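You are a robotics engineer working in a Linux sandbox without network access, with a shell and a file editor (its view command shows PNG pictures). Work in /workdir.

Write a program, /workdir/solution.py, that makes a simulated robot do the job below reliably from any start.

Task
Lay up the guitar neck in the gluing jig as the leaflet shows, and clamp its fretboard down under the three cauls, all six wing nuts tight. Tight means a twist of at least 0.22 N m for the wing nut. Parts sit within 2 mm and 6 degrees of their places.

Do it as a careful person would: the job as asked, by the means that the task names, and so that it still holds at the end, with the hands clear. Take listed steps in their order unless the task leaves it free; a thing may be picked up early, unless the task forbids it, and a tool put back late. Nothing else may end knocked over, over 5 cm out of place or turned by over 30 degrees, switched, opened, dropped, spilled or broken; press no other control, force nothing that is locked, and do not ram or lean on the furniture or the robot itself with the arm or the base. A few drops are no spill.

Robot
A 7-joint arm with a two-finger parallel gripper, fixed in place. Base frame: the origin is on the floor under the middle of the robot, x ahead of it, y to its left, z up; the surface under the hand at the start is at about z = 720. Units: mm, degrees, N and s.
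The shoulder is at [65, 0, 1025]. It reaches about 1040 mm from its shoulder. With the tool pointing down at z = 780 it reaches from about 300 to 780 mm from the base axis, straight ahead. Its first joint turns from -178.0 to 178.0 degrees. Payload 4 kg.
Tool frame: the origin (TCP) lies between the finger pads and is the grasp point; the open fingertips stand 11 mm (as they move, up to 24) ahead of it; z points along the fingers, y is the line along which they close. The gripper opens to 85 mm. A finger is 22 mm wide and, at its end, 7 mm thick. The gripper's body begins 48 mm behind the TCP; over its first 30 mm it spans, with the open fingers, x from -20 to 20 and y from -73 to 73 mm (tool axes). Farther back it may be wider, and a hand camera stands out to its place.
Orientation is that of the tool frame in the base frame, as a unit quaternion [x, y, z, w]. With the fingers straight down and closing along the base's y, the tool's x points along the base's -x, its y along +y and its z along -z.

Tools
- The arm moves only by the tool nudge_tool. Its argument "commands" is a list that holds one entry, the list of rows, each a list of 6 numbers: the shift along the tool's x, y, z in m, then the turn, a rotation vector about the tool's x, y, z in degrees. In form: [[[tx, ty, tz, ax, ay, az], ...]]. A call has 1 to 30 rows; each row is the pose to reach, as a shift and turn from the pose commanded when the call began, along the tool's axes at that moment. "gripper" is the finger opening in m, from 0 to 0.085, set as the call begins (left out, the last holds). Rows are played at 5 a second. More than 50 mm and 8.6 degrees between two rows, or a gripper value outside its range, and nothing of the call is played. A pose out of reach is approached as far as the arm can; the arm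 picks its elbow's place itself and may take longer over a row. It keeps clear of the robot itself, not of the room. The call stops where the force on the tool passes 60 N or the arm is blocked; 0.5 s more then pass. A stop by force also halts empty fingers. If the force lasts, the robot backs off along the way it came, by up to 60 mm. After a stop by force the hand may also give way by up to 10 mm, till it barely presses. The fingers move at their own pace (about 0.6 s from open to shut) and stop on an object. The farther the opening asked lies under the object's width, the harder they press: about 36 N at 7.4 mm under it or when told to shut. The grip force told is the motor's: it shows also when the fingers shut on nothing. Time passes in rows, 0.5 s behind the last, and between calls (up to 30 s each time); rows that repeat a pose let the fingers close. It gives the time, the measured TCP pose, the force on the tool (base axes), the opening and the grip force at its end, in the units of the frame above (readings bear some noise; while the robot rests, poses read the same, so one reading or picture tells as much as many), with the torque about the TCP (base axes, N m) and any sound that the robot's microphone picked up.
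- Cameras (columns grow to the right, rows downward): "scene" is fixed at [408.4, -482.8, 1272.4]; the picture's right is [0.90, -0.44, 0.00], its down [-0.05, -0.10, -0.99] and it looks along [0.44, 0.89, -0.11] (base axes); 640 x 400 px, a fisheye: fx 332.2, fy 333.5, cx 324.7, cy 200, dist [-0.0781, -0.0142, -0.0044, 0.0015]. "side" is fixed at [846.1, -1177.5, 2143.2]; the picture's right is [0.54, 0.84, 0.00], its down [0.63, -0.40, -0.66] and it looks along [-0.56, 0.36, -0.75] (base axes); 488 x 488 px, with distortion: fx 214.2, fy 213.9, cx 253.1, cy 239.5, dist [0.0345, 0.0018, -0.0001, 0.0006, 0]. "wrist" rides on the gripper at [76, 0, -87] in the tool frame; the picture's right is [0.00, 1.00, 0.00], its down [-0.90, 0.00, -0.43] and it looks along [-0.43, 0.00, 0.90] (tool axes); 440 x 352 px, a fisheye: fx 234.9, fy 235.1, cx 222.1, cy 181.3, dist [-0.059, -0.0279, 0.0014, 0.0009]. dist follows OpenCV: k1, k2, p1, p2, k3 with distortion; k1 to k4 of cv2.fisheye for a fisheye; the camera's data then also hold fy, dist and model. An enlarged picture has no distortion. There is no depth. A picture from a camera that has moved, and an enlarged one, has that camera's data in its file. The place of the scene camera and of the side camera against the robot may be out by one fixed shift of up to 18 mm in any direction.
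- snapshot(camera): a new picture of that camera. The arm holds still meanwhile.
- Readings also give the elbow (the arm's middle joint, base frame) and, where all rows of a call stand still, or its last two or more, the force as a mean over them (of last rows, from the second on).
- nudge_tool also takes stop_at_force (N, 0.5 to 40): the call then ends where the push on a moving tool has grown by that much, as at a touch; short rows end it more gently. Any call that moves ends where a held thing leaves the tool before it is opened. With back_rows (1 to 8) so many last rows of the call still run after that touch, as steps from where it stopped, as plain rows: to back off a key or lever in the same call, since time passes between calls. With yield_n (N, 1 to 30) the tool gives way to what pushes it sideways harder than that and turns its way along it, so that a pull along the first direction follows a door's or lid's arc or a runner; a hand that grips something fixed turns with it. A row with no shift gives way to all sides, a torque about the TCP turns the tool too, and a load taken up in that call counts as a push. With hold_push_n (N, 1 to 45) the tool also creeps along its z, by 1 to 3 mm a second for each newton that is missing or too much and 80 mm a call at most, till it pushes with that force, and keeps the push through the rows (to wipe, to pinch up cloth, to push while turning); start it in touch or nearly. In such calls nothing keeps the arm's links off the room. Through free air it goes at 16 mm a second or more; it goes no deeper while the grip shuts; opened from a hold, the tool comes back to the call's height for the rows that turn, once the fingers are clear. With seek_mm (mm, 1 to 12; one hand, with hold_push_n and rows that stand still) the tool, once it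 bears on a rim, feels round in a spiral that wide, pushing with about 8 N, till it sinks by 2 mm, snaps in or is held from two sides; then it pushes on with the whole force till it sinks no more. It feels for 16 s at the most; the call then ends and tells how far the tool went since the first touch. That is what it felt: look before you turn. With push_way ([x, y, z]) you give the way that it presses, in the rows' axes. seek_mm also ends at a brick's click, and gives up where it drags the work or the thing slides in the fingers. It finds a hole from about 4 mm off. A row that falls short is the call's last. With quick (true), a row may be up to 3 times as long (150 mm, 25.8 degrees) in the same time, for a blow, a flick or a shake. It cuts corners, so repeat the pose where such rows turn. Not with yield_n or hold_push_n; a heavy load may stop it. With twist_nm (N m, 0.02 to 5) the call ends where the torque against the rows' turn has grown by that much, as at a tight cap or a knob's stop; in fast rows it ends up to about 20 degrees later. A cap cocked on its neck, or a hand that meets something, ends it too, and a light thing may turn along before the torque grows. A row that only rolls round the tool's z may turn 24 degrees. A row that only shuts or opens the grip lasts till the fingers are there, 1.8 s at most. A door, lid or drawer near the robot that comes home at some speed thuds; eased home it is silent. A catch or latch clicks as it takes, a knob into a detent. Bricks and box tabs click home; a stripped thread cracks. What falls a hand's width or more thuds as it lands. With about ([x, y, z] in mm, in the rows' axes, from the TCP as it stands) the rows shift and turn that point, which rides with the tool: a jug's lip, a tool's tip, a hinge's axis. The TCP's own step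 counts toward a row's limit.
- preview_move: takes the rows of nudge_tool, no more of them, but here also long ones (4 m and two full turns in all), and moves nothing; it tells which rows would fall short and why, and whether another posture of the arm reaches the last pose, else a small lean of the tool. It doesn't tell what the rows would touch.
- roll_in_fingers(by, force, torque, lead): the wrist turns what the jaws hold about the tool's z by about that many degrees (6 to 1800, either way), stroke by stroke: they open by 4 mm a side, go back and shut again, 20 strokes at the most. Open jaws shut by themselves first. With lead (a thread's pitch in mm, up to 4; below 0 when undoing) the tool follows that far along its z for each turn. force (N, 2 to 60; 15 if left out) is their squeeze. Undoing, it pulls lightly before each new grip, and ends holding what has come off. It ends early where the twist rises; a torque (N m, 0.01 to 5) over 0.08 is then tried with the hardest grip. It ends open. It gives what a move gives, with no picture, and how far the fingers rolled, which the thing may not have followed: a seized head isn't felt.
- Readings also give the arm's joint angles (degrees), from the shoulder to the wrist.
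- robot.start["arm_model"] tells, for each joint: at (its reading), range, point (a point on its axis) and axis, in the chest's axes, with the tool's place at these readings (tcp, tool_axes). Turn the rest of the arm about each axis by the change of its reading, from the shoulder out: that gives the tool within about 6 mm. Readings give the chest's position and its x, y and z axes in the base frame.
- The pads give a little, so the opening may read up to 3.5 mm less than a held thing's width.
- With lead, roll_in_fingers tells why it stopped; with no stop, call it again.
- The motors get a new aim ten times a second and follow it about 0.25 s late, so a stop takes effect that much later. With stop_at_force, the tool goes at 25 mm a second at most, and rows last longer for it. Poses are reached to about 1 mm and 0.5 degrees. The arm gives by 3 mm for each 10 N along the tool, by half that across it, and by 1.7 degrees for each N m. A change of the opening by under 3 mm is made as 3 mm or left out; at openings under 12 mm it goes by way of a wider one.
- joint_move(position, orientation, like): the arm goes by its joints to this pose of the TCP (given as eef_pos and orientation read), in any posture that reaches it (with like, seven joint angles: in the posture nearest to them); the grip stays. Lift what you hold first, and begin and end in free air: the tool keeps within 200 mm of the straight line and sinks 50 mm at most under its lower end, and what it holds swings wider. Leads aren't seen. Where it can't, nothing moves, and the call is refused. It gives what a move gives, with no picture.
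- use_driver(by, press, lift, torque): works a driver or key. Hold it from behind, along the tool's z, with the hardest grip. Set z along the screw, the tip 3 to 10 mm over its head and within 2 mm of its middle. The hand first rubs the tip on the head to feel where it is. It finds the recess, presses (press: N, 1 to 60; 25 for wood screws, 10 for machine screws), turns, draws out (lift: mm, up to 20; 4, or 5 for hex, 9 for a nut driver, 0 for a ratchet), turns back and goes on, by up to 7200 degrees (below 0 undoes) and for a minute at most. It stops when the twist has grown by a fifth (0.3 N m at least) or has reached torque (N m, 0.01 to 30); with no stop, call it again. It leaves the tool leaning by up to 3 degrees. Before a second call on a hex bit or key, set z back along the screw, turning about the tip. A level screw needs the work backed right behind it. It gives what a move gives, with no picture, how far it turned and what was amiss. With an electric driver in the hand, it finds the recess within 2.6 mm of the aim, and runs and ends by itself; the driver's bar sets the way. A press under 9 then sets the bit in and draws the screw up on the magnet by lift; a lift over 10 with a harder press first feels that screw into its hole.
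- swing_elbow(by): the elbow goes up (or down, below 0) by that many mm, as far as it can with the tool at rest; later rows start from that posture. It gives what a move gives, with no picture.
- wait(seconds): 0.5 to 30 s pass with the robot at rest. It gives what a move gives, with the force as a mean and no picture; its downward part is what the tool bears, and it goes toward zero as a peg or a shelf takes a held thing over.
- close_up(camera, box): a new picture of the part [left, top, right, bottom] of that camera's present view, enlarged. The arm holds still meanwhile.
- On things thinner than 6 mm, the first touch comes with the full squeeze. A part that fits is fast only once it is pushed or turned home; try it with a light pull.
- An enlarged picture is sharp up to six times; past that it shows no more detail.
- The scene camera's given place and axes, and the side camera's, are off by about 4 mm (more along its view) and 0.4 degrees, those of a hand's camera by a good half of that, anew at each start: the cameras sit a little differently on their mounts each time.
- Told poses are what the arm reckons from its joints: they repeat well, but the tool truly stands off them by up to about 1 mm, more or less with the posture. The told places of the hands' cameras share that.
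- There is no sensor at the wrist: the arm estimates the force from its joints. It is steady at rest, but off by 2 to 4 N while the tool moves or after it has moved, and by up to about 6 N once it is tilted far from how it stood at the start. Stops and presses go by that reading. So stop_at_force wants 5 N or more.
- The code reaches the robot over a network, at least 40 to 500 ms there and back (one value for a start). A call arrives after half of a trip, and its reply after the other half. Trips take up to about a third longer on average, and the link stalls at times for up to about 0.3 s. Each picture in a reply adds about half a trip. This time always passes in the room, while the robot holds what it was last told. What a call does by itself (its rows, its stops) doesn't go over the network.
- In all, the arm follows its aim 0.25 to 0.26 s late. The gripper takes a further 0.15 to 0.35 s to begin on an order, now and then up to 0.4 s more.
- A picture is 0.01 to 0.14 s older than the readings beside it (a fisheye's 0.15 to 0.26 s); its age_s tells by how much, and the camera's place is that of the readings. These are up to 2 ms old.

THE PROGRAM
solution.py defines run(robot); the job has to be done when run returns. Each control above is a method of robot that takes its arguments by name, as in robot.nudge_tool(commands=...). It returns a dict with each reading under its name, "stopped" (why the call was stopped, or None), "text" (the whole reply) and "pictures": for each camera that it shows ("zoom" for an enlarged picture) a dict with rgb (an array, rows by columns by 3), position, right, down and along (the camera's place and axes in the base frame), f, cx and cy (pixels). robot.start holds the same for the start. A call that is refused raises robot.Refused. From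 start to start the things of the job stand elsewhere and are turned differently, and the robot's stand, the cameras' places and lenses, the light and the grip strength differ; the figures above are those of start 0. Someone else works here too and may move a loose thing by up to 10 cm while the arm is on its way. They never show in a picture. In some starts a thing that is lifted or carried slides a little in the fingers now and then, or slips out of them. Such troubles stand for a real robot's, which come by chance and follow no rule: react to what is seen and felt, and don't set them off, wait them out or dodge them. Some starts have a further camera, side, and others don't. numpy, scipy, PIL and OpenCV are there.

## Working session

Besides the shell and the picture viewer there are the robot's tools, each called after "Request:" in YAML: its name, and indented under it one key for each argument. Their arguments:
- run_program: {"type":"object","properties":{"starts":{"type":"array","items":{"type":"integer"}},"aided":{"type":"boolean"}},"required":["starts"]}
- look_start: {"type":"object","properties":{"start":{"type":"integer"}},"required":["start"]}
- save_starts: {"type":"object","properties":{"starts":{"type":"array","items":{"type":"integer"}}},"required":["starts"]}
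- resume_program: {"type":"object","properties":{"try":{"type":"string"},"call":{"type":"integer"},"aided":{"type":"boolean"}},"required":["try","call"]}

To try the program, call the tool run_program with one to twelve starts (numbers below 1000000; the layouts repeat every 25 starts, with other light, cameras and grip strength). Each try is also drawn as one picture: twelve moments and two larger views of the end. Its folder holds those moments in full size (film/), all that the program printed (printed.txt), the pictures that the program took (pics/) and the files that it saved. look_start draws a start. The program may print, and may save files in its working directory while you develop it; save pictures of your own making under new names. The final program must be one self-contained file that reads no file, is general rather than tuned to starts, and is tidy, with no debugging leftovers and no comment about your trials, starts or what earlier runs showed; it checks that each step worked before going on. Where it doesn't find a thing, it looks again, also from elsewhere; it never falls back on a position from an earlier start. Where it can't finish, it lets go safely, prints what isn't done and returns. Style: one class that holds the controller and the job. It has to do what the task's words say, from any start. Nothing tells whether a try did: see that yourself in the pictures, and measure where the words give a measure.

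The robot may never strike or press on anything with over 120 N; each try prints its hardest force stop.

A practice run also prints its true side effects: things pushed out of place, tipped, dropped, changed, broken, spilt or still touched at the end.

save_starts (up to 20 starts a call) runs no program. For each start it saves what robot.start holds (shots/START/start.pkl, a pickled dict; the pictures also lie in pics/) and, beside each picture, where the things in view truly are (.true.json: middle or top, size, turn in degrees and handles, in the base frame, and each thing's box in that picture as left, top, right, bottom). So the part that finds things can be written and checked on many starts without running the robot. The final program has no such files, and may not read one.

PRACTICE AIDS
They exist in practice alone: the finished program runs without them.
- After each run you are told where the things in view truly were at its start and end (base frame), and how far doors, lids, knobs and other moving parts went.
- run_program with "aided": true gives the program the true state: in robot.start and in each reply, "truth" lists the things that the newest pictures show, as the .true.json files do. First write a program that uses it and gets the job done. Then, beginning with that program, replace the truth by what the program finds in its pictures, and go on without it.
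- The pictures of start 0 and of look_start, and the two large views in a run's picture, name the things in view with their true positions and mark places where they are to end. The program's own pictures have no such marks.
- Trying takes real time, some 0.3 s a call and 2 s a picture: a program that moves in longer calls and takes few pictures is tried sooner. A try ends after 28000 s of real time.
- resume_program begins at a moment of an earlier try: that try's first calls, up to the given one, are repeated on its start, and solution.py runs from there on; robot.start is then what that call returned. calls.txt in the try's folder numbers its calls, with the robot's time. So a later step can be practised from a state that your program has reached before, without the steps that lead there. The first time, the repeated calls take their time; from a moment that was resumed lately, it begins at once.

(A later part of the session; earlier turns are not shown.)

```bash
cd /workdir; cat src/a_head.py src/b_shapes.py src/b_world.py
```

```text
"""Lays up a guitar neck in its gluing jig and clamps the fretboard under three cauls.

Lengths are in mm, angles in degrees, poses are 4 x 4 matrices. The jig's frame has its origin on
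the bench between the middle studs, x toward the heel, y toward the leaflet and z up. Once the jig
is found, all poses are in that frame.
"""
from functools import lru_cache
from itertools import product
from types import SimpleNamespace

import cv2
import numpy as np
from scipy import ndimage
from scipy.spatial.transform import Rotation

BENCH_Z = 720.0
TRAVEL_Z = 135.0
ATTEMPTS = 8

# The jig.
BASE_TOP, NECK_TOP, HEAD_TOP, BOARD_TOP, CAUL_TOP, STUD_TOP = 16.0, 40.0, 41.0, 46.0, 65.0, 80.0
BASE_X, BASE_Y = (-405.5, 250.0), 61.0
NECK_X = (-221.35, 236.85)
CAUL_X, STUD_Y = (-170.0, 0.0, 170.0), 47.0
STUDS = [(x, y) for x in CAUL_X for y in (-STUD_Y, STUD_Y)]
PINS = [(-207.1, 12.0), (223.0, 12.0)]
HEADSTOCK = [(-228.9, 22.6), (-247.3, 24.2), (-274.7, 34.7), (-370.9, 38.7), (-381.6, 20.4), (-387.2, 0.0)]

# The wing nuts: the height of a nut's foot where the thread begins, the fingers' opening astride its wings,
# and the twists in N m at which running down and tightening end.
THREAD_TOP, PITCH, FORK, ROLL_LIMIT = 72.4, 1.25, 19.0, 135.0
RUNNING_TWIST, TIGHT_TWIST = 0.35, 0.6

RACK_TOP, RACK_TEETH = 13.0, ((-177.0, -172.5), (-156.5, -138.5), (-122.5, -104.5), (-87.5, -82.0))
BENCH = (-675.0, 423.0, -290.0, 300.0)
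LEAFLET = (-310.0, 250.0, 85.0)
CABINET_X = -665.0
MAP_CORNER, MAP_SIZE = np.array([-900.0, -500.0]), (900, 1500)
MARGINS, MARGIN_COSTS = (6, 4, 2, 1), np.array([0, 0.25, 1, 2.5])

# Colours, as the logarithm of red, green and blue over the bench's.
COLOURS = {'bench': (0.0, 0.0, 0.0), 'teal': (-0.3, 0.17, 0.24), 'cream': (0.35, 0.2, 0.13),
           'brown': (-0.11, -0.37, -0.56)}


def move(x=0.0, y=0.0, z=0.0):
    pose = np.eye(4)
    pose[:3, 3] = x, y, z
    return pose


def turn(x=0.0, y=0.0, z=0.0):
    """The pose that turns by a rotation vector."""
    pose = np.eye(4)
    pose[:3, :3] = cv2.Rodrigues(np.radians([x, y, z]))[0]
    return pose


def from_step(step):
    return move(*step[:3]) @ turn(*step[3:])


def to_step(pose):
    return np.r_[pose[:3, 3], Rotation.from_matrix(pose[:3, :3]).as_rotvec(degrees=True)]


def inverse(pose):
    return np.linalg.inv(pose)


def apply(pose, points):
    return np.asarray(points, float) @ pose[:3, :3].T + pose[:3, 3]


def heading(vector):
    return np.degrees(np.arctan2(vector[1], vector[0]))


def wrap(angle, period=360.0):
    return (angle + period / 2) % period - period / 2


def tool_pose(place, side, lean=0.0):
    """Fingers down at a place, the camera on the given side and the fingers leaning toward it."""
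    return move(*place) @ turn(z=side) @ turn(x=180) @ turn(y=lean)


def path(start, goal, pace=45.0):
    """Evenly spaced poses from a start to a goal, each within one row of the last."""
    shift, swing = goal[:3, 3] - start[:3, 3], to_step(inverse(start) @ goal)[3:]
    count = int(np.ceil(max(np.linalg.norm(shift) / pace, np.linalg.norm(swing) / 8, 1) - 0.03))
    return [move(*shift * share) @ start @ turn(*swing * share) for share in np.arange(1, count + 1) / count]


def apart(pose, other):
    """The distance and the angle between two poses."""
    return np.linalg.norm(to_step(inverse(pose) @ other).reshape(2, 3), axis=1)


def tip_length(opening):
    """How far the fingertips stand ahead of the TCP."""
    return 11 + 0.95 * (np.sqrt(57.15 ** 2 - (opening / 2 - 4.9) ** 2) - 43.04)


def to_pixels(picture, points):
    """The pixels at which points in the camera's own axes show."""
    depth = np.maximum(points[..., 2:], 1e-3)
    flat = points[..., :2] / depth
    if 'dist' in picture:
        radius = np.linalg.norm(flat, axis=-1, keepdims=True) + 1e-9
        angle = np.arctan(radius)
        bent = angle * (1 + sum(k * angle ** (2 * i + 2) for i, k in enumerate(picture['dist'])))
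        flat = np.where(angle < 1.0, flat * bent / radius, 1e3)
    return flat * [picture['f'], picture.get('fy', picture['f'])] + [picture['cx'], picture['cy']]


def sample(image, pixels):
    """An image's values at an array of pixels; NaN outside it."""
    pixels = np.clip(pixels, -1e3, 1e4).astype(np.float32)
    return cv2.remap(image, pixels, None, cv2.INTER_LINEAR, borderValue=[np.nan] * 4)


def grid(xs, ys, z=0.0):
    x, y = np.meshgrid(xs, ys)
    return np.stack([x, y, np.full(x.shape, z)], axis=-1)


def filled(outlines, shape):
    """A mask of the convex hulls of some sets of pixels."""
    mask = np.zeros(shape, np.uint8)
    for pixels in outlines:
        cv2.fillConvexPoly(mask, cv2.convexHull(np.round(np.clip(pixels, -2e4, 2e4) * 16).astype(np.int32)), 1, shift=4)
    return mask > 0


def washed_out(picture):
    """The share of a picture that is close to full brightness."""
    return (picture['rgb'].max(axis=-1) > 235).mean()


def camera_pose(picture):
    pose = move(*picture['position'])
    pose[:3, :3] = Rotation.from_matrix(np.c_[picture['right'], picture['down'], picture['along']]).as_matrix()
    return pose


def prism(outline, bottom, top):
    return np.array([(x, y, z) for z in (bottom, top) for x, y in outline], float)


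def rectangle(x0, x1, y0, y1):
    return [(x0, y0), (x1, y0), (x1, y1), (x0, y1)]


def circle(x, y, radius, corners=16):
    angles = np.arange(corners) * 2 * np.pi / corners
    return list(zip(x + radius * np.cos(angles), y + radius * np.sin(angles)))


def marks(chain, z=None, spacing=2.0, closed=True):
    """Points along a chain of corners, each with a second one just ahead. The inside is on the left."""
    corners = np.array([(x, y, z) for x, y in chain]) if z is not None else chain
    pairs = []
    for a, b in zip(corners, np.roll(corners, -1, axis=0)[:len(corners) - (not closed)]):
        length = np.linalg.norm(b - a) + 1e-9
        count = int(np.ceil(length / spacing))
        points = a + (b - a) * (np.arange(count)[:, None] + 0.5) / count
        pairs.append(np.stack([points, points + (b - a) / length * 0.1], axis=1))
    return np.concatenate(pairs)


def neck_half_width(x):
    return 26.7 + 0.0132 * x


def neck_marks():
    """The edges of the bare neck's bright top."""
    head, heel = NECK_X
    rim = [(head, -neck_half_width(head)), (heel, -neck_half_width(heel)),
           (heel, neck_half_width(heel)), (head, neck_half_width(head))]
    half = [(-214.65, 5.05), (-193.85, 5.05), (-193.85, 3.43), (208.05, 3.43)]
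    chains = [rim, half + [(x, -y) for x, y in half[::-1]]]
    chains += [rectangle(-180.9, 200.85, y - 2.73, y + 2.73)[::-1] for y in (-14, 14)]
    pairs = np.concatenate([marks(chain, NECK_TOP, 1.0) for chain in chains])
    across = abs(pairs[:, 1, 1] - pairs[:, 0, 1]) > 0.05
    return pairs[across | (np.arange(len(pairs)) % 6 == 0)]


def hand_slices(opening):
    """A finger's cross-sections from its tip back: z, half width, inner and outer y."""
    tip, inner = tip_length(opening), opening / 2
    return [(tip - back, half, inner, inner + thick) for back, half, thick in
            ((0, 11, 7.5), (14, 11, 7.5), (24, 14, 16), (43, 16, 31), (62, 20, 32))]


def block(length, width, bottom, top):
    return prism(rectangle(-length / 2, length / 2, -width / 2, width / 2), bottom, top)


def wing_nut_pieces():
    outline = [(6.3, 9.0), (7.0, 1.75), (13.0, 4.3), (18.6, 11.7), (18.9, 16.9), (15.4, 20.0), (10.1, 17.0)]
    wings = [np.array([(x, sign * y, z) for x in (-1.5, 1.5) for y, z in outline]) for sign in (-1, 1)]
    return [prism(circle(0, 0, 7.25), 0, 9)] + wings


class Kind(SimpleNamespace):
    __eq__, __hash__ = object.__eq__, object.__hash__


def kind(name, count, pieces, rests, bite, offsets=(0,), faces=False):
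    """A sort of part: its convex pieces, and the turns in which it may lie.

    The fingers close along its y, at one of the offsets from its middle, with their tips as far under
    its top as the bite. Where faces is set, pictures show the upper face better than the whole outline.
    """
    corners = np.vstack(pieces)
    skin = np.vstack([marks(ring, spacing=1.0)[:, 0] for piece in pieces for ring in np.split(piece, 2)])
    return Kind(name=name, count=count, pieces=pieces, corners=corners, skin=skin, size=np.ptp(corners, axis=0),
                middle=(corners.min(axis=0) + corners.max(axis=0)) / 2, rests=[turn(*rest) for rest in rests],
                long=np.ptp(corners[:, 0]) > 200, bite=bite, offsets=offsets, faces=faces)


ROD = kind('truss rod', 1, [block(402, 6.2, 0, 9)], [(0, 0, 0), (90, 0, 0)], 6.0, (-20, -35, -50, 0, 25, 45))
STRIP = kind('carbon strip', 2, [block(380, 4.9, 0, 9)], [(0, 0, 0), (90, 0, 0)], 6.0, (0, -20, 20, -38, 38, -60, 60),
             faces=True)
BOARD = kind('fretboard', 1, [prism([(-229, -22), (229, -28), (229, 28), (-229, 22)], 0, 6)], [(0, 0, 0)], 4.8,
             (12, 20, 28, 40, -36, -50))
BONE = kind('bone nut', 1, [block(44, 6, 0, 12)], [(0, 0, 0), (90, 0, 0)], 5.0, (0, -4, 4, -8, 8, -11, 11, -13, 13), faces=True)
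CAUL = kind('caul', 3, [block(118, 22, 3, 19), block(64, 22, 0, 3)], [(0, 0, 0), (90, 0, 0), (-90, 0, 0), (180, 0, 0)], 11.0,
            (0, -10, 10, -25, 25, -40, 40), faces=True)
NUT = kind('wing nut', 6, wing_nut_pieces(), [(0, 90, 0), (0, 118, 0), (0, 0, 0)], 13.0, (0, -4, 4, -8, 8))
WING_TIPS, ON_WING_TIPS = (0, 0, 14), NUT.rests[1]
KINDS = (BOARD, ROD, STRIP, CAUL, NUT, BONE)


def ramp(values, low, high):
    return np.clip((values - low) / (high - low), 0, 1)


def likeness(sort, light, red, yellow):
    """How much pixels look like a part, from their brightness, red over green and green over blue."""
    if sort is ROD:
        return ramp(-yellow, 0.14, 0.48)
    if sort is STRIP:
        grey = ramp(red, -0.05, 0.0) * ramp(-red, -0.26, -0.18) * ramp(yellow, -0.35, -0.24) * ramp(-yellow, -0.03, 0.04)
        return ramp(red - yellow, 0.04, 0.16) * grey * ramp(-light, -0.25, 0.15)
    if sort is BOARD:
        return ramp(red, 0.06, 0.28) * ramp(-yellow, -0.17, -0.08)
    if sort is BONE:
        return ramp(light + red, 0.03, 0.42) * ramp(-yellow, -0.14, -0.04) * ramp(red, -0.1, 0.02)
    if sort is CAUL:
        return ramp(light + red, -0.1, 0.35) * ramp(np.minimum(red + yellow / 2, 4 * red + 0.15), 0.03, 0.22) * ramp(-yellow, -0.5, -0.35)
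    return ramp(yellow, 0.2, 0.5)


def shown_pieces(sort, pose):
    """The pieces whose outline a picture from above shows."""
    if not sort.faces:
        return sort.pieces
    axis = abs(pose[2, :3]).argmax()
    up = np.eye(3)[axis] * np.sign(pose[2, axis])
    faces = [piece[piece @ up > (sort.corners @ up).max() - 4] for piece in sort.pieces]
    return [face for face in faces if len(face)]


def silhouette(pieces, view, pose):
    """Marks round the outline of convex pieces that stand at a pose before the camera."""
    pixels = [to_pixels(view.picture, apply(pose, piece)).astype(np.float32) for piece in pieces]
    orders = [cv2.convexHull(corners, clockwise=True, returnPoints=False).ravel() for corners in pixels]
    spacing = 1.0 if np.ptp(pieces[0], axis=0).max() < 60 else 2.0
    outline = []
    for index, (piece, order) in enumerate(zip(pieces, orders)):
        pairs = marks(piece[order], spacing=spacing)
        for other in range(len(pieces)):
            if other != index:
                hull = pixels[other][orders[other]]
                places = to_pixels(view.picture, apply(pose, pairs[:, 0]))
                pairs = pairs[np.array([cv2.pointPolygonTest(hull, tuple(place), True) < -2 for place in places], bool)]
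        outline.append(pairs)
    return np.concatenate(outline)


def resting(sort, rest, x, y, yaw, floor):
    """The pose of a part that lies with its middle over a place."""
    pose = turn(z=yaw) @ rest @ move(*-sort.middle)
    return move(x, y, floor - apply(pose, sort.corners)[:, 2].min()) @ pose


def centre(part):
    return apply(part.pose, part.kind.middle)


def bottom(part):
    return apply(part.pose, part.kind.corners)[:, 2].min()


def top_of(part):
    return apply(part.pose, part.kind.corners)[:, 2].max()


def upright(part):
    return part.pose[2, 2] > 0.9


def rolled(nut):
    return abs(nut.pose[2, 1]) > 0.14 and not upright(nut)


def level_axes(part):
    """Axes in a part's middle with z up, and x along a bar or y along a wing nut's wings."""
    yaw = heading(part.pose[:3, 1]) - 90 if part.kind is NUT else heading(part.pose[:3, 0])
    return move(*centre(part)) @ turn(z=yaw)


def ring_template(mask, gap, width, yaw=None):
    """A filter that gives the mean inside a mask less the mean in a ring round it.

    With the yaw of an oblong mask, the ring's two short ends count as much as its long sides.
    """
    distance = ndimage.distance_transform_edt(~mask)
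    zones = [(distance > gap) & (distance <= gap + width)]
    if yaw is not None:
        span = np.arange(len(mask)) - len(mask) // 2
        across = abs(apply(turn(z=-yaw), grid(span, span))[..., 1])
        ends = across <= across[mask].max()
        zones = [zones[0] & ends, zones[0] & ~ends]
    return (mask / mask.sum() - np.mean([zone / zone.sum() for zone in zones], axis=0)).astype(np.float32)


def covers(part, points, margin):
    """Which points lie within a part's outline from above, widened by a margin."""
    axes = level_axes(part)
    extent = abs(apply(inverse(axes) @ part.pose, part.kind.corners)[:, :2]).max(axis=0)
    return (abs(apply(inverse(axes), points)[..., :2]) < extent + margin).all(axis=-1)


def on_jig(points):
    return (points[..., 0] > BASE_X[0]) & (points[..., 0] < BASE_X[1]) & (abs(points[..., 1]) < BASE_Y)


def on_bench(points, margin):
    """Which points lie over the bench, widened by a margin, but not over the leaflet."""
    x, y = points[..., 0], points[..., 1]
    leaflet = (y > LEAFLET[2]) & (x > LEAFLET[0]) & (x < LEAFLET[1])
    return (x > BENCH[0] - margin) & (x < BENCH[1] + margin) & (y > BENCH[2] - margin) & (y < BENCH[3]) & ~leaflet


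def fixtures():
    """The outlines and heights of what is fixed on the bench."""
    head, heel = NECK_X
    shapes = [(rectangle(*BASE_X, -BASE_Y, BASE_Y), BASE_TOP), (rectangle(-336, -315, -BASE_Y, BASE_Y), 44),
              (HEADSTOCK + [(x, -y) for x, y in HEADSTOCK[::-1]], HEAD_TOP),
              ([(x, sign * neck_half_width(x)) for x, sign in ((head, -1), (heel, -1), (heel, 1), (head, 1))], NECK_TOP),
              (rectangle(-438.7, -346.3, -240.7, -112.7), 2), (rectangle(-900, CABINET_X, -250, 400), 300)]
    shapes += [(circle(x, y, 4), STUD_TOP) for x, y in STUDS]
    shapes += [(circle(x, y, radius), top) for x in (-424.6, -360) for y in (-128, -177, -226.6) for radius, top in ((7, 4), (3, 8))]
    shapes += [(rectangle(x - 8, x + 8, -252, -82), 8) for x in (-225.5, 75)] + [(rectangle(-225.5, 75, -227, -213), 3)]
    shapes += [(rectangle(x - 8, x + 8, *tooth), RACK_TOP) for x in (-225.5, 75) for tooth in RACK_TEETH]
    return shapes + [(rectangle(*LEAFLET[:2], LEAFLET[2] + back, 400), 15 + 1.4 * back) for back in range(0, 200, 10)]


def height_map(parts):
    """The height of the fixtures and of some parts, for each square millimetre of the bench."""
    shapes = fixtures()
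    for corners in (apply(part.pose, piece) for part in parts for piece in part.kind.pieces):
        shapes.append((cv2.convexHull(corners[:, :2].astype(np.float32))[:, 0], corners[:, 2].max()))
    heights = np.zeros(MAP_SIZE, np.float32)
    for outline, top in sorted(shapes, key=lambda shape: shape[1]):
        cv2.fillPoly(heights, [np.round((outline - MAP_CORNER) * 16).astype(np.int32)], float(top), shift=4)
    return heights


def height_at(heights, points):
    cells = np.clip(np.round(points[..., :2] - MAP_CORNER).astype(int), 0, np.subtract(MAP_SIZE[::-1], 1))
    return heights[..., cells[..., 1], cells[..., 0]]


def seated(part, heights):
    """The pose in which a part would rest on what is under it. A bar or a caul may slope."""
    sort, axes, pose = part.kind, level_axes(part), part.pose
    rest = max(sort.rests, key=lambda rest: rest[2, :3] @ pose[2, :3])
    if sort.long or sort is CAUL:
        along = np.arange(3, sort.size[0] - 2) - sort.size[0] / 2
        profile = height_at(heights, apply(axes, grid(along, np.array([-0.2, 0.2]) * sort.size[1]))).max(axis=0)
        slopes = np.linspace(-1, 1, 501) * (0.25 if sort.long else 0.6)
        levels = (profile - slopes[:, None] * along).max(axis=1)
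        slope = turn(y=-heading((1, slopes[levels.argmin()])))
        return move(z=levels.min() - axes[2, 3]) @ axes @ slope @ resting(sort, rest, 0, 0, 0, 0)
    if sort is not NUT or upright(part):
        pose = axes @ rest @ move(*-sort.middle)
    skin = apply(pose, sort.skin)
    return move(z=np.percentile(height_at(heights, skin) - skin[:, 2], 99.5)) @ pose


def widened(heights):
    """A height map for each margin, with everything on it wider by that margin."""
    return np.array([cv2.dilate(heights, cv2.getStructuringElement(cv2.MORPH_ELLIPSE, (2 * margin + 1,) * 2))
                     for margin in MARGINS])


@lru_cache(maxsize=None)
def hand_points(narrow, wide):
    """Points on the hand's outside, while its fingers go from one opening to another."""
    rings = []
    for opening in (narrow, wide):
        slices = np.array(hand_slices(opening))[::-1]
        for z in slices[-1, 0] - np.r_[0:24:3, 24:70:6]:
            half, inner, outer = (np.interp(z, slices[:, 0], column) for column in slices.T[1:])
            rings += [marks(rectangle(-half, half, sign * inner, sign * outer), z, 3.0) for sign in (-1, 1)]
    reach = min(wide / 2 + 38, 73)
    solids = [(rectangle(-20, 20, -reach, reach), -48, -78), (circle(0, 0, 46), -78, -360),
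              (rectangle(58, 93, -16, 16), -79, -120), (rectangle(40, 90, -46, 46), -135, -185),
              (rectangle(-72, -37, -22, 22), -110, -165)]
    rings += [marks(outline, z, 7.0) for outline, front, back in solids for z in np.linspace(front, back, (front - back) // 12 + 2)]
    return np.concatenate(rings)[:, 0]


FINGERTIPS = np.array([(x, y, tip_length(0)) for x in (-11, 11) for y in (-7.5, 7.5)])


def fingertip_pose(place, side, lean):
    """The tool's pose with the lowest part of its shut fingertips at a place."""
    pose = tool_pose((0, 0, 0), side, lean)
    corners = apply(pose, FINGERTIPS)
    return move(*place - corners[corners[:, 2] < corners[:, 2].min() + 0.1].mean(axis=0)) @ pose


def grasp_poses(part, closings):
    """Poses of the hand round a part, with the fingers closing at some angles to the part's y."""
    sort = part.kind
    lying_nut = sort is NUT and not upright(part)
    bite = 30 if lying_nut else 6 if sort is CAUL and not upright(part) else sort.bite
    if sort.long and not upright(part):
        yield from diagonal_grasps(part)
    leans = (0, -10, 10, -20, 20, -30, 30, -40, 40, 50, 60) if sort in (NUT, BONE) else (0, -8, 8, -16, 16, -25, 25)
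    for closing, offset in product(closings, sort.offsets):
        axes = level_axes(part) @ turn(z=closing)
        skin = apply(inverse(axes) @ part.pose, sort.skin)
        middle = offset + (apply(inverse(axes) @ part.pose, WING_TIPS)[0] if lying_nut and not closing else 0)
        between = skin[abs(skin[:, 0] - middle) < 11]
        if not len(between):
            continue
        low, high = between.min(axis=0), between.max(axis=0)
        for side, lean in product((0, 180), leans):
            pose = tool_pose((0, 0, 0), side, lean)
            width = high[1] - low[1]
            tips = apply(pose, [(x, y * width / 2, tip_length(width)) for x in (-11, 11) for y in (-1, 1)])
            x, y, _ = tips.mean(axis=0)
            if lean:
                x = tips[tips[:, 2].argmin(), 0] + np.sign(pose[0, 2]) * np.clip(80 / abs(lean), 1.5, 11)
            depth = max(high[2] - (30 if closing else bite), low[2] + 0.4)
            pose = axes @ move(middle - x, (low[1] + high[1]) / 2 - y, depth - tips[:, 2].min()) @ pose
            cost = abs(lean) / 30 + abs(offset - sort.offsets[0]) / min(sort.size[0], 80) + bool(closing % 90)
            cost += 2 * (lying_nut and not closing and rolled(part))
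            yield SimpleNamespace(pose=pose, width=width, cost=cost, closing=closing, offset=offset,
                                  square=closing in ((0, 90) if sort is BONE else (0,)))


def diagonal_grasps(bar):
    """Poses of the hand, rolled to one side, that pinch a flat-lying bar by two opposite edges."""
    width = np.linalg.norm(bar.kind.size[1:])
    for offset, side, roll in product(bar.kind.offsets[:3], (0, 180), (-45, 45, -40, 40, -35, 35)):
        pose = level_axes(bar) @ tool_pose((offset, 0, 0), side) @ turn(x=roll) @ move(z=5.5 - tip_length(width))
        yield SimpleNamespace(pose=pose, width=width, cost=(50 - abs(roll)) / 8 + abs(offset) / 80, closing=0, offset=offset,
                              square=True)


def pinch(part, pose, width):
    """How the pads of a hand at a pose meet a part: its width between them, and how far within their
    rims it touches. That depth is 0 where the two touches do not face each other."""
    skin = apply(inverse(pose) @ part.pose, part.kind.skin)
    within = np.minimum(11 - abs(skin[:, 0]), tip_length(width) - skin[:, 2])
    if (within > 1).sum() < 4:
        return width, 0.0
    low, high = skin[within > 0, 1].min(), skin[within > 0, 1].max()
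    sides = [(abs(skin[:, 1] - y) < 1) & (within > 0.8) for y in (low, high)]
    if not all(side.any() for side in sides) or abs(low + high) > 4 or high - low < 4:
        return width, 0.0
    skew = np.linalg.norm(skin[sides[0], None, ::2] - skin[sides[1], ::2], axis=-1).min()
    return high - low, min(within[side].max() for side in sides) * (skew < 0.37 * (high - low))


def fork_play(opening):
    """How far fingers astride a wing nut turn before they meet its wings."""
    return heading((11, opening / 2)) - 7.5


def search(spacing, reach, yaw=0.0):
    """Offsets in x, y and yaw round an aim, the nearest first."""
    steps = range(-4, 5)
    offsets = [(spacing * (i + j / 2), spacing * j * 0.866, yaw * k) for i in steps for j in steps for k in ((0, -1, 1) if yaw else (0,))]
    distance = [np.linalg.norm([x, y, spacing * 1.2 * bool(turned)]) for x, y, turned in offsets]
    return [offsets[index] for index in np.argsort(distance, kind='stable') if distance[index] <= reach]
```

```bash
cd /workdir; cat src/c_arm.py src/d_fit.py src/d_jig.py
```

```text
class Trouble(Exception):
    """A step did not work and has to be tried afresh."""


class NeckJob:
    """The controller and the job."""

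    def __init__(self, robot):
        self.robot = robot
        model = robot.start['arm_model']
        joints = np.array(model['point'])
        self.shoulder = joints[1] + robot.start['chest position']
        self.links = np.linalg.norm([joints[3] - joints[1], joints[5] - joints[3], model['tcp'] - joints[5]], axis=1)
        self.frame = move(z=BENCH_Z)
        self.mount_error = np.eye(4)
        self.lens = robot.start['pictures']['wrist']
        self.note(robot.start)
        self.mount = inverse(self.measured) @ camera_pose(self.lens)
        self.reset_aim()
        self.bench_colour = None
        self.parts, self.doubtful, self.failed = [], [], []
        self.surveyed, self.astray = False, False
        self.held = None

    # ------------------------------------------------------------------ moving

    @property
    def tool(self):
        return inverse(self.frame) @ self.measured

    @property
    def aim(self):
        return inverse(self.frame) @ self.commanded

    def note(self, reply):
        self.reply = reply
        self.measured = move(*reply['eef_pos'])
        self.measured[:3, :3] = Rotation.from_quat(reply['orientation']).as_matrix()
        self.gap = reply['finger_gap']

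    def reset_aim(self):
        self.commanded = self.measured.copy()
        self.aim_doubt = np.diag([0.6] * 3 + [0.25] * 3) ** 2

    def play(self, poses, touching=False, **options):
        """Plays up to 30 poses as rows. Tells whether the call was stopped."""
        start = inverse(self.aim)
        rows = [list(to_step(start @ pose) * ([0.001] * 3 + [1] * 3)) for pose in poses]
        self.note(self.robot.nudge_tool(commands=[rows], **options))
        if self.reply['stopped']:
            self.reset_aim()
            if self.held and 'left the tool' in self.reply['stopped']:
                lost, self.held = self.held.part, None
                raise Trouble(f'the {lost.kind.name} slipped out of the fingers')
        else:
            self.follow_aim(start @ poses[-1], touching)
        return bool(self.reply['stopped'])

    def follow_aim(self, step, touching):
        """Rows count from the commanded pose, which is never told: a Kalman filter keeps track of it."""
        self.commanded = self.commanded @ step
        back = step[:3, :3].T
        carry = np.kron(np.eye(2), back)
        carry[:3, 3:] = back @ np.cross(step[:3, 3], np.eye(3)) * np.pi / 180
        length = np.linalg.norm(step[:3, 3])
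        self.aim_doubt = carry @ self.aim_doubt @ carry.T + np.diag([0.05 + length / 1000] * 3 + [0.02] * 3) ** 2
        if touching:
            return
        if (apart(self.commanded, self.measured) > (8, 3)).any():
            self.reset_aim()
            return
        miss = to_step(inverse(self.commanded) @ self.measured)
        noise = np.diag([0.3 + length / 400] * 3 + [0.12 + length / 2000] * 3) ** 2
        gain = self.aim_doubt @ np.linalg.inv(self.aim_doubt + noise)
        self.commanded = self.commanded @ from_step(gain @ miss)
        self.aim_doubt = self.aim_doubt - gain @ self.aim_doubt

    def posture(self, pose):
        """The arm at a pose, with its elbow up.

        Gives its stretch, the upper arm's lean, the forearm's heading and pitch, and the wrist's swivel, bend and roll.
        """
        tool = self.frame @ pose
        upper, fore, hand = self.links
        wrist = tool[:3, 3] - hand * tool[:3, 2] - self.shoulder
        stretch = np.linalg.norm(wrist)
        droop = np.arccos(np.clip((stretch ** 2 + fore ** 2 - upper ** 2) / (2 * stretch * fore), -1, 1))
        rise = np.arcsin(wrist[2] / stretch)
        lean, pitch = 90 - np.degrees(rise + np.arcsin(fore * np.sin(droop) / upper)), np.degrees(droop - rise)
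        x, y, z = ((turn(z=heading(wrist)) @ turn(y=pitch)).T @ tool)[:3, :3].T
        hinge = np.array([0, -z[2], z[1]])
        return np.array([stretch, lean, heading(wrist), pitch,
                         heading(hinge[1:]), np.degrees(np.arccos(z[0])), heading((-hinge @ y, hinge @ x))])

    def strain(self, pose):
        """Near 0 for an easy pose, over 1 for one that the arm should not be sent to."""
        stretch, lean, _, _, swivel, bend, roll = self.posture(pose)
        return max((stretch - 600) / (sum(self.links[:2]) - 612), (380 - stretch) / 80, (24 - lean) / 12,
                   (abs(swivel) - 40) / 80, (bend - 90) / 22, (48 - bend) / 28, (abs(roll) - 100) / 58, 0)

    def outward(self, place):
        """The direction from the shoulder to a place."""
        return heading(np.array(place[:2]) - apply(inverse(self.frame), self.shoulder)[:2])

    def way(self, start, goal, pace):
        """Poses along the straight line to a goal, over which the wrist's joints turn evenly."""
        first, last = (self.posture(pose)[2:] for pose in (start, goal))
        last[0] = first[0] + wrap(last[0] - first[0])

        def between(share):
            side, pitch, swivel, bend, roll = first + (last - first) * share
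            pose = inverse(self.frame) @ turn(z=side) @ turn(y=pitch) @ turn(x=swivel) @ turn(y=bend + 90) @ turn(z=180 - roll)
            pose[:3, 3] = (start + (goal - start) * share)[:3, 3]
            return pose

        probes = [between(share) for share in np.linspace(0, 1, 7)]
        count = int(6 * max((apart(a, b) / (pace, 7.9)).max() for a, b in zip(probes, probes[1:]))) + 1
        return [between(share) for share in np.linspace(0, 1, count + 1)]

    def run_rows(self, poses, **options):
        """Plays any number of poses. Tells whether a call was stopped."""
        for first in range(0, len(poses), 30):
            chunk = poses[first:first + 30]
            joint = path(self.aim, chunk[0])[:-1] if first else []
            if joint and self.play(joint, **options) or self.play(chunk, **options):
                return True
        return False

    def line(self, goal, pace=45.0, rest=1, **options):
        """Moves straight to a goal. Tells whether the move was stopped."""
        return self.run_rows(path(self.aim, goal, pace) + [goal] * rest, **options)

    def safe_lifts(self, poses):
        """How far the hand has to be raised at some poses to be safely over everything, and its part too."""
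        heights = height_map([part for part in self.parts if not self.held or part is not self.held.part])
        heights = np.maximum(heights, cv2.dilate(np.clip(heights, 16, 100), np.ones((41, 41))))
        points = hand_points(0, 85)
        if self.held:
            width = round(self.held.width)
            points = np.vstack([hand_points(width, width), apply(self.held.grip, self.held.part.kind.skin)])
        return np.array([max((height_at(heights, swept) + 10 - swept[:, 2]).max(), 0)
                         for swept in (apply(pose, points) for pose in poses)])

    def route(self, goal):
        """Poses that lead to a goal over everything on the bench. A part is carried low, so that it cannot fall far."""
        pace, stops = 26.0 if self.held else 45.0, []
        if (apart(self.aim, move(z=self.aim[2, 3] - goal[2, 3]) @ goal) > (15, 10)).any():
            stops = self.way(self.aim, goal, pace)
            heights = np.array([pose[2, 3] for pose in stops])
            levels = np.maximum(heights + self.safe_lifts(stops), 0 if self.held else TRAVEL_Z)
            levels = np.maximum(levels, ndimage.maximum_filter1d(np.where(levels > heights, levels, 0), 3))
            stops = [move(z=lift) @ pose for pose, lift in zip(stops, levels - heights)]
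        return [pose for a, b in zip([self.aim] + stops, stops + [goal]) for pose in path(a, b, pace)] + [goal]

    def failure(self, pose, reason):
        """Notes a pose of the hand that has not worked, so that the next try chooses another."""
        self.failed.append(pose)
        return Trouble(reason)

    def has_failed(self, pose):
        """Whether the fingertips have already failed at about this place, turned about this way."""
        return any(np.linalg.norm(apply(pose - other, (0, 0, 20))[:2]) < 6 and pose[:3, 1] @ other[:3, 1] > 0.97
                   for other in self.failed)

    def travel(self, goal, **options):
        """Goes to a goal through free air. A move that ends early without having met anything is taken up once more."""
        self.unwind()
        stopped = self.run_rows(self.route(goal), **options)
        if stopped and np.linalg.norm(self.reply['wrist_force']) < 8 and 'force' not in self.reply['stopped']:
            if 'body' in self.reply['stopped']:
                self.swing_ahead()
            stopped = self.run_rows(self.route(goal), **options)
        if stopped:
            raise self.failure(goal, 'the arm was stopped on its way')
        if abs(self.reply['joint angles'][2]) > 40:
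            self.note(self.robot.swing_elbow(by=200))
        for _ in range(3):
            if (apart(self.tool, goal) > (1.5, 0.7)).any():
                self.line(goal, rest=2)
        if (apart(self.tool, goal) > (4, 2)).any():
            raise self.failure(goal, 'the arm did not reach its goal')

    def swing_ahead(self):
        """Swings a raised arm toward the robot's front, away from the mast at its side."""
        if self.tool[2, 3] > TRAVEL_Z - 25:
            pivot = inverse(self.frame) @ move(*self.shoulder)
            self.line(pivot @ turn(z=-12 * np.sign(self.measured[1, 3])) @ inverse(pivot) @ self.aim)

    def lookout(self, side):
        """A pose high over the bench, in a direction from the shoulder."""
        x, y, _ = apply(inverse(self.frame), self.shoulder) + apply(turn(z=side), (510, 0, 0))
        return tool_pose((x, y, 340), side, 18)

    def unwind(self):
        """Turns an arm back that is twisted or flipped over, for it would soon meet the ends of its joints."""
        _, shoulder, twist, _, _, wrist, _ = self.reply['joint angles']
        if (min(shoulder, wrist) < 0 or abs(twist) > 60) and not self.held:
            self.line(move(z=max(220 - self.aim[2, 3], 0)) @ self.aim)
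            pose = self.lookout(self.outward(self.tool[:3, 3]))
            _, lean, side, pitch, _, bend, _ = self.posture(pose)
            pose = self.frame @ pose
            self.note(self.robot.joint_move(position=list(pose[:3, 3]), like=[side, lean, 0, 90 + pitch - lean, 0, bend, 0],
                                            orientation=list(Rotation.from_matrix(pose[:3, :3]).as_quat())))
            self.reset_aim()

    def set_fingers(self, opening):
        self.play([self.aim], touching=True, gripper=opening / 1000)

    # ------------------------------------------------------------------ taking pictures

    def camera(self, view):
        return inverse(self.frame) @ view.told @ self.mount_error

    def pixels(self, view, points):
        return to_pixels(view.picture, apply(inverse(self.camera(view)), points))

    def shoot(self, target=None, size=None):
        """A wrist picture: the whole one, or an enlarged one of a square round a target, taken again if it is washed out."""
        if target is None:
            picture = self.robot.snapshot(camera='wrist')['pictures']['wrist']
        else:
            seen = apply(inverse(self.tool @ self.mount @ self.mount_error), target)
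            height, width = self.lens['rgb'].shape[:2]
            half = np.clip(self.lens['f'] * size / 2 / np.linalg.norm(seen), 37, height / 2 - 1)
            middle = np.clip(to_pixels(self.lens, seen), half, [width - half, height - half])
            box = [int(edge) for edge in np.r_[middle - half, middle + half]]
            pictures = []
            while len(pictures) < 4 and all(washed_out(picture) > 0.25 for picture in pictures):
                pictures.append(self.robot.close_up(camera='wrist', box=box)['pictures']['zoom'])
            picture = min(pictures, key=washed_out)
        return self.as_view(picture)

    def as_view(self, picture):
        smooth = cv2.GaussianBlur(picture['rgb'].astype(np.float32), (0, 0), 0.8)
        view = SimpleNamespace(picture=picture, told=camera_pose(picture), log=np.log(smooth + 8))
        view.hidden = self.hidden(view, self.gap)
        return view

    def view_pose(self, target, distance, side, lean=0.0, slant=0.0):
        """The tool's pose with the camera at a distance from a target, its view slanting toward its side."""
        pose = tool_pose((0, 0, 0), side, lean)
        eye = target - distance * tool_pose((0, 0, 0), side, slant)[:3, 2]
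        return move(*eye - apply(pose, self.mount[:3, 3])) @ pose

    def look(self, target, size, distance, side=None, lean=10.0, slant=0.0):
        """Looks down at a square round a target, more from the side where the arm's reach asks for it."""
        target = np.array(target, float)
        out = self.outward(target)
        side = out if side is None else side
        poses = [self.view_pose(target, distance, out + wrap(side - out) * share, lean + more + extra, slant + more)
                 for more in (0, 8, 16, 24, 32, -10, -20) for share in (1, 0.7, 0.4, 0) for extra in (0, 15)]
        lifts = self.safe_lifts(poses)
        poses = [move(z=lift) @ pose for pose, lift in zip(poses, lifts)]
        costs = np.maximum([self.strain(pose) + self.has_failed(pose) for pose in poses], 0.85) + np.maximum(lifts - 25, 0) / 200
        self.travel(poses[costs.argmin()], gripper=0.085)
        return self.shoot(target, size)

    # ------------------------------------------------------------------ fitting shapes to pictures

    def hidden(self, view, opening):
        """The pixels of a picture that the fingers may cover."""
        finger = np.array([(x * (half + 1.5), y, z + 1.5) for z, half, inner, outer in hand_slices(opening)
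                           for x in (-1, 1) for y in (inner - 1.5, outer + 1.5)])
        return filled([to_pixels(view.picture, apply(inverse(self.mount @ self.mount_error), finger * [1, sign, 1]))
                       for sign in (-1, 1)], view.log.shape[:2])

    def edges_near(self, view, image, pairs, reach):
        """Where an image falls off most steeply across each mark (in camera axes), within a reach in mm."""
        pixels = to_pixels(view.picture, pairs)
        along = pixels[:, 1] - pixels[:, 0]
        normals = along[:, ::-1] * [-1, 1] / (np.linalg.norm(along, axis=1, keepdims=True) + 1e-9)
        scale = view.picture['f'] / np.maximum(pairs[:, 0, 2], 1)
        offsets = (reach * scale + 4)[:, None] * np.linspace(-1, 1, 49)
        places = pixels[:, :1] + normals[:, None] * offsets[..., None]
        lift = normals[:, None] * 1.2
        fall = sample(image, places - lift) - sample(image, places + lift)
        seen = np.isfinite(fall[:, 16:33]).all(axis=1)
        fall = np.nan_to_num(fall)
        rows = np.arange(len(fall))
        best = (fall * np.exp(-np.linspace(-1, 1, 49) ** 2))[:, 1:-1].argmax(axis=1) + 1
        before, peak, after = (fall[rows, best + shift] for shift in (-1, 0, 1))
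        between = np.clip((after - before) / np.maximum(4 * peak - 2 * before - 2 * after, 1e-6), -1, 1)
        offset = offsets[rows, best] + between * (offsets[:, 1] - offsets[:, 0])
        return SimpleNamespace(points=pixels[:, 0] + normals * offset[:, None], normals=normals, scale=scale,
                               seen=seen, weight=seen * np.clip(peak / 0.12, 0, 1) ** 2)

    def fit(self, sights, place, doubt, reaches, spent=0.0):
        """Fits a shape's edges to pictures.

        A sight is a view, an image that is high inside the shape, and a function that gives the shape's
        marks for its pose before the camera. place(change, view) is that pose; doubt is how large each
        number of the change, with what earlier fits have spent of it, may be. Gives the change and the share of marks that lie on an edge.
        A further number, the last, takes up how far blur swells the shape.
        """
        change, spent, share = np.zeros(len(doubt) + 1), np.r_[np.zeros(len(doubt)) + spent, 0], 0.0
        doubt = np.r_[doubt, 0.5]
        for reach in reaches:
            found = []
            for view, image, outline in sights:
                pose = place(change[:-1], view)
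                pairs = outline(view, pose)
                if len(pairs):
                    found.append((view, pairs[:, 0], self.edges_near(view, image, apply(pose, pairs), reach)))
            if not found or sum(edges.seen.sum() for _, _, edges in found) < 8:
                return change[:-1], 0.0

            def misses(trial, found=found):
                return np.concatenate([
                    (((to_pixels(view.picture, apply(place(trial[:-1], view), points)) - edges.points)
                      * edges.normals).sum(axis=1) + trial[-1]) / edges.scale for view, points, edges in found])

            weight = np.concatenate([edges.weight for _, _, edges in found])
            trust = np.concatenate([edges.weight / max(edges.seen.sum(), 40) for _, _, edges in found]) / 0.02 ** 2
            miss = misses(change)
            slopes = np.stack([(misses(change + step) - miss) / 0.01 for step in np.eye(len(doubt)) * 0.01], axis=1)
            step = np.zeros(len(doubt))
            for spread in (1.0, 0.5, 0.3, 0.3):
                heavy = slopes.T * trust / (1 + ((miss + slopes @ step) / (spread * reach)) ** 2) ** 2
                step = -np.linalg.solve(heavy @ slopes + np.diag(doubt ** -2), heavy @ miss + (change + spent) / doubt ** 2)
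            change = change + step
            share = (weight * (abs(miss + slopes @ step) < 0.5)).sum() / sum(edges.seen.sum() for _, _, edges in found)
        return change[:-1], share

    def brightness(self, view):
        """A picture's brightness, as a share of its bright parts'."""
        image = np.exp(view.log).mean(axis=-1)
        return np.where(view.hidden, np.nan, image / np.percentile(image, 90)).astype(np.float32)

    def calibrate(self, views, height_doubt):
        """Fits the jig's pose and the error of the camera's mount to pictures of the bare neck."""
        pairs = neck_marks()

        def place(change, view):
            return inverse(view.told @ self.mount_error @ from_step(change[6:])) @ self.frame @ from_step(change[:6])

        sights = [(view, self.brightness(view), lambda *_: pairs) for view in views]
        doubt = [5, 5, height_doubt, 0.02, 0.02, 1, 2.5, 2.5, 5, 0.25, 0.25, 0.25]
        known = np.r_[0, 0, 0, 0, 0, 0, to_step(self.mount_error)]
        change, share = self.fit(sights, place, doubt, [4, 4, 3, 2, 1, 0.6, 0.6], known)
        self.frame = self.frame @ from_step(change[:6])
        self.mount_error = self.mount_error @ from_step(change[6:])
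        return share

    # ------------------------------------------------------------------ finding the jig

    def match_jig(self, view):
        """The jig's best rough pose in a wide picture, and how well it matches."""
        step = 4.0
        corner = self.camera(view)[:2, 3] - 800
        ground = grid(*(corner + np.arange(0, 1600, step)[:, None]).T, 35)
        top = sample(view.log, self.pixels(view, ground))
        teal = cv2.blur(np.nan_to_num(top[..., 1:].min(axis=-1) - top[..., 0]), (7, 7))[::2, ::2]
        anchors = ground[::2, ::2].reshape(-1, 3)[np.argsort(-teal.ravel())[:500], :2]
        along = np.arange(-215, 235, 15.0)
        patches = [('teal', grid([-375, -360, -345, -305, -290, -275], [-24, -8, 8, 24])),
                   ('cream', grid(along, [-20, 0, 20])), ('brown', grid(along, [-44, 44])),
                   ('brown', grid([-398], [-40, -20, 0, 20, 40])), ('bench', grid(np.arange(-390, 250, 30.0), [-78, 78])),
                   ('bench', grid([-440, -425, 270, 285], [-40, -20, 0, 20, 40]))]
        points = np.vstack([patch.reshape(-1, 3) for _, patch in patches]) + [310, 0, 0]
        wanted = np.vstack([np.tile(COLOURS[name], (patch.size // 3, 1)) for name, patch in patches])
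        wanted = wanted - wanted.mean(axis=0)
        wanted -= 0.6 * wanted.mean(axis=-1, keepdims=True)
        best = -1.0, None
        for yaw in range(0, 360, 2):
            seen = sample(top, (apply(turn(z=yaw), points)[:, :2] + anchors[:, None] - corner) / step)
            inside = np.isfinite(seen)
            seen = np.nan_to_num(seen)
            seen = (seen - seen.sum(axis=1, keepdims=True) / (inside.sum(axis=1, keepdims=True) + 1e-6)) * inside
            seen -= 0.6 * seen.mean(axis=-1, keepdims=True)
            match = (seen * wanted).sum(axis=(1, 2)) / np.sqrt((seen ** 2).sum(axis=(1, 2)) * (wanted ** 2).sum() + 1e-9)
            if match.max() > best[0]:
                best = match.max(), move(*anchors[match.argmax()]) @ turn(z=yaw) @ move(x=310)
        return best

    def find_jig(self):
        """Looks over the bench from high up until the jig shows."""
        start = self.outward(self.tool[:3, 3])
        found = []
        sides = heading(self.frame[0, :2]) + np.arange(-70, 71, 35)
        for side in sorted(sides, key=lambda side: abs(wrap(side - start))):
            self.travel(self.lookout(side), gripper=0.085)
            found.append(self.match_jig(self.shoot()))
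            match, pose = max(found, key=lambda item: item[0])
            if match > 0.75:
                break
        if match < 0.55:
            raise Trouble('the jig was not found')
        self.frame = self.frame @ pose

    def align_jig(self, views):
        """Shifts the jig's pose to where the neck's edges match the pictures best."""
        pairs = neck_marks()[::2]
        inward = (pairs[:, 1] - pairs[:, 0])[:, [1, 0, 2]] * [-15, 15, 0]
        corner = np.array([-290, -80])
        ground = grid(np.arange(600) + corner[0], np.arange(160) + corner[1], NECK_TOP)
        top = self.from_above([view.log.mean(axis=-1) for view in views], views, ground)
        shifts = grid(np.arange(-34, 35), np.arange(-20, 21)).reshape(-1, 1, 3)
        best = -1.0, None
        for yaw in np.arange(-3, 3.1, 0.25):
            inner, outer = (sample(top, (apply(turn(z=yaw), pairs[:, 0] + sign * inward) + shifts)[..., :2] - corner)
                            for sign in (1, -1))
            match = np.nanmean(np.clip(inner - outer, -0.3, 0.3), axis=1)
            if match.max() > best[0]:
                best = match.max(), move(*shifts[match.argmax(), 0]) @ turn(z=yaw)
        self.frame = self.frame @ best[1]

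    def measure_jig(self):
        """Measures the jig's pose and the camera's mount: by pictures from several sides, and by touch."""
        self.align_jig([self.look((x, -10, 10), 310, 330, side=90) for x in (-150, 150)])
        views = []
        for x, side, lean, distance in ((190, 90, 10, 260), (-195, 90, 10, 260), (-195, 180, 0, 170), (-195, 0, 20, 170),
                                        (0, 90, 0, 170), (190, 0, 0, 170), (190, 180, 20, 170)):
            views.append(self.look((x, 0, NECK_TOP), 130, distance, side, lean))
            if len(views) > 1:
                self.calibrate(views, 1.0)
        heights = [self.feel(x, 0, NECK_TOP, 7) for x in (100, -100)]
        self.frame = self.frame @ move(z=np.mean(heights) - NECK_TOP)
        if self.calibrate(views, 0.01) < 0.7 or np.ptp(heights) > 2:
            raise Trouble('the neck does not show where the jig seemed to be')
```

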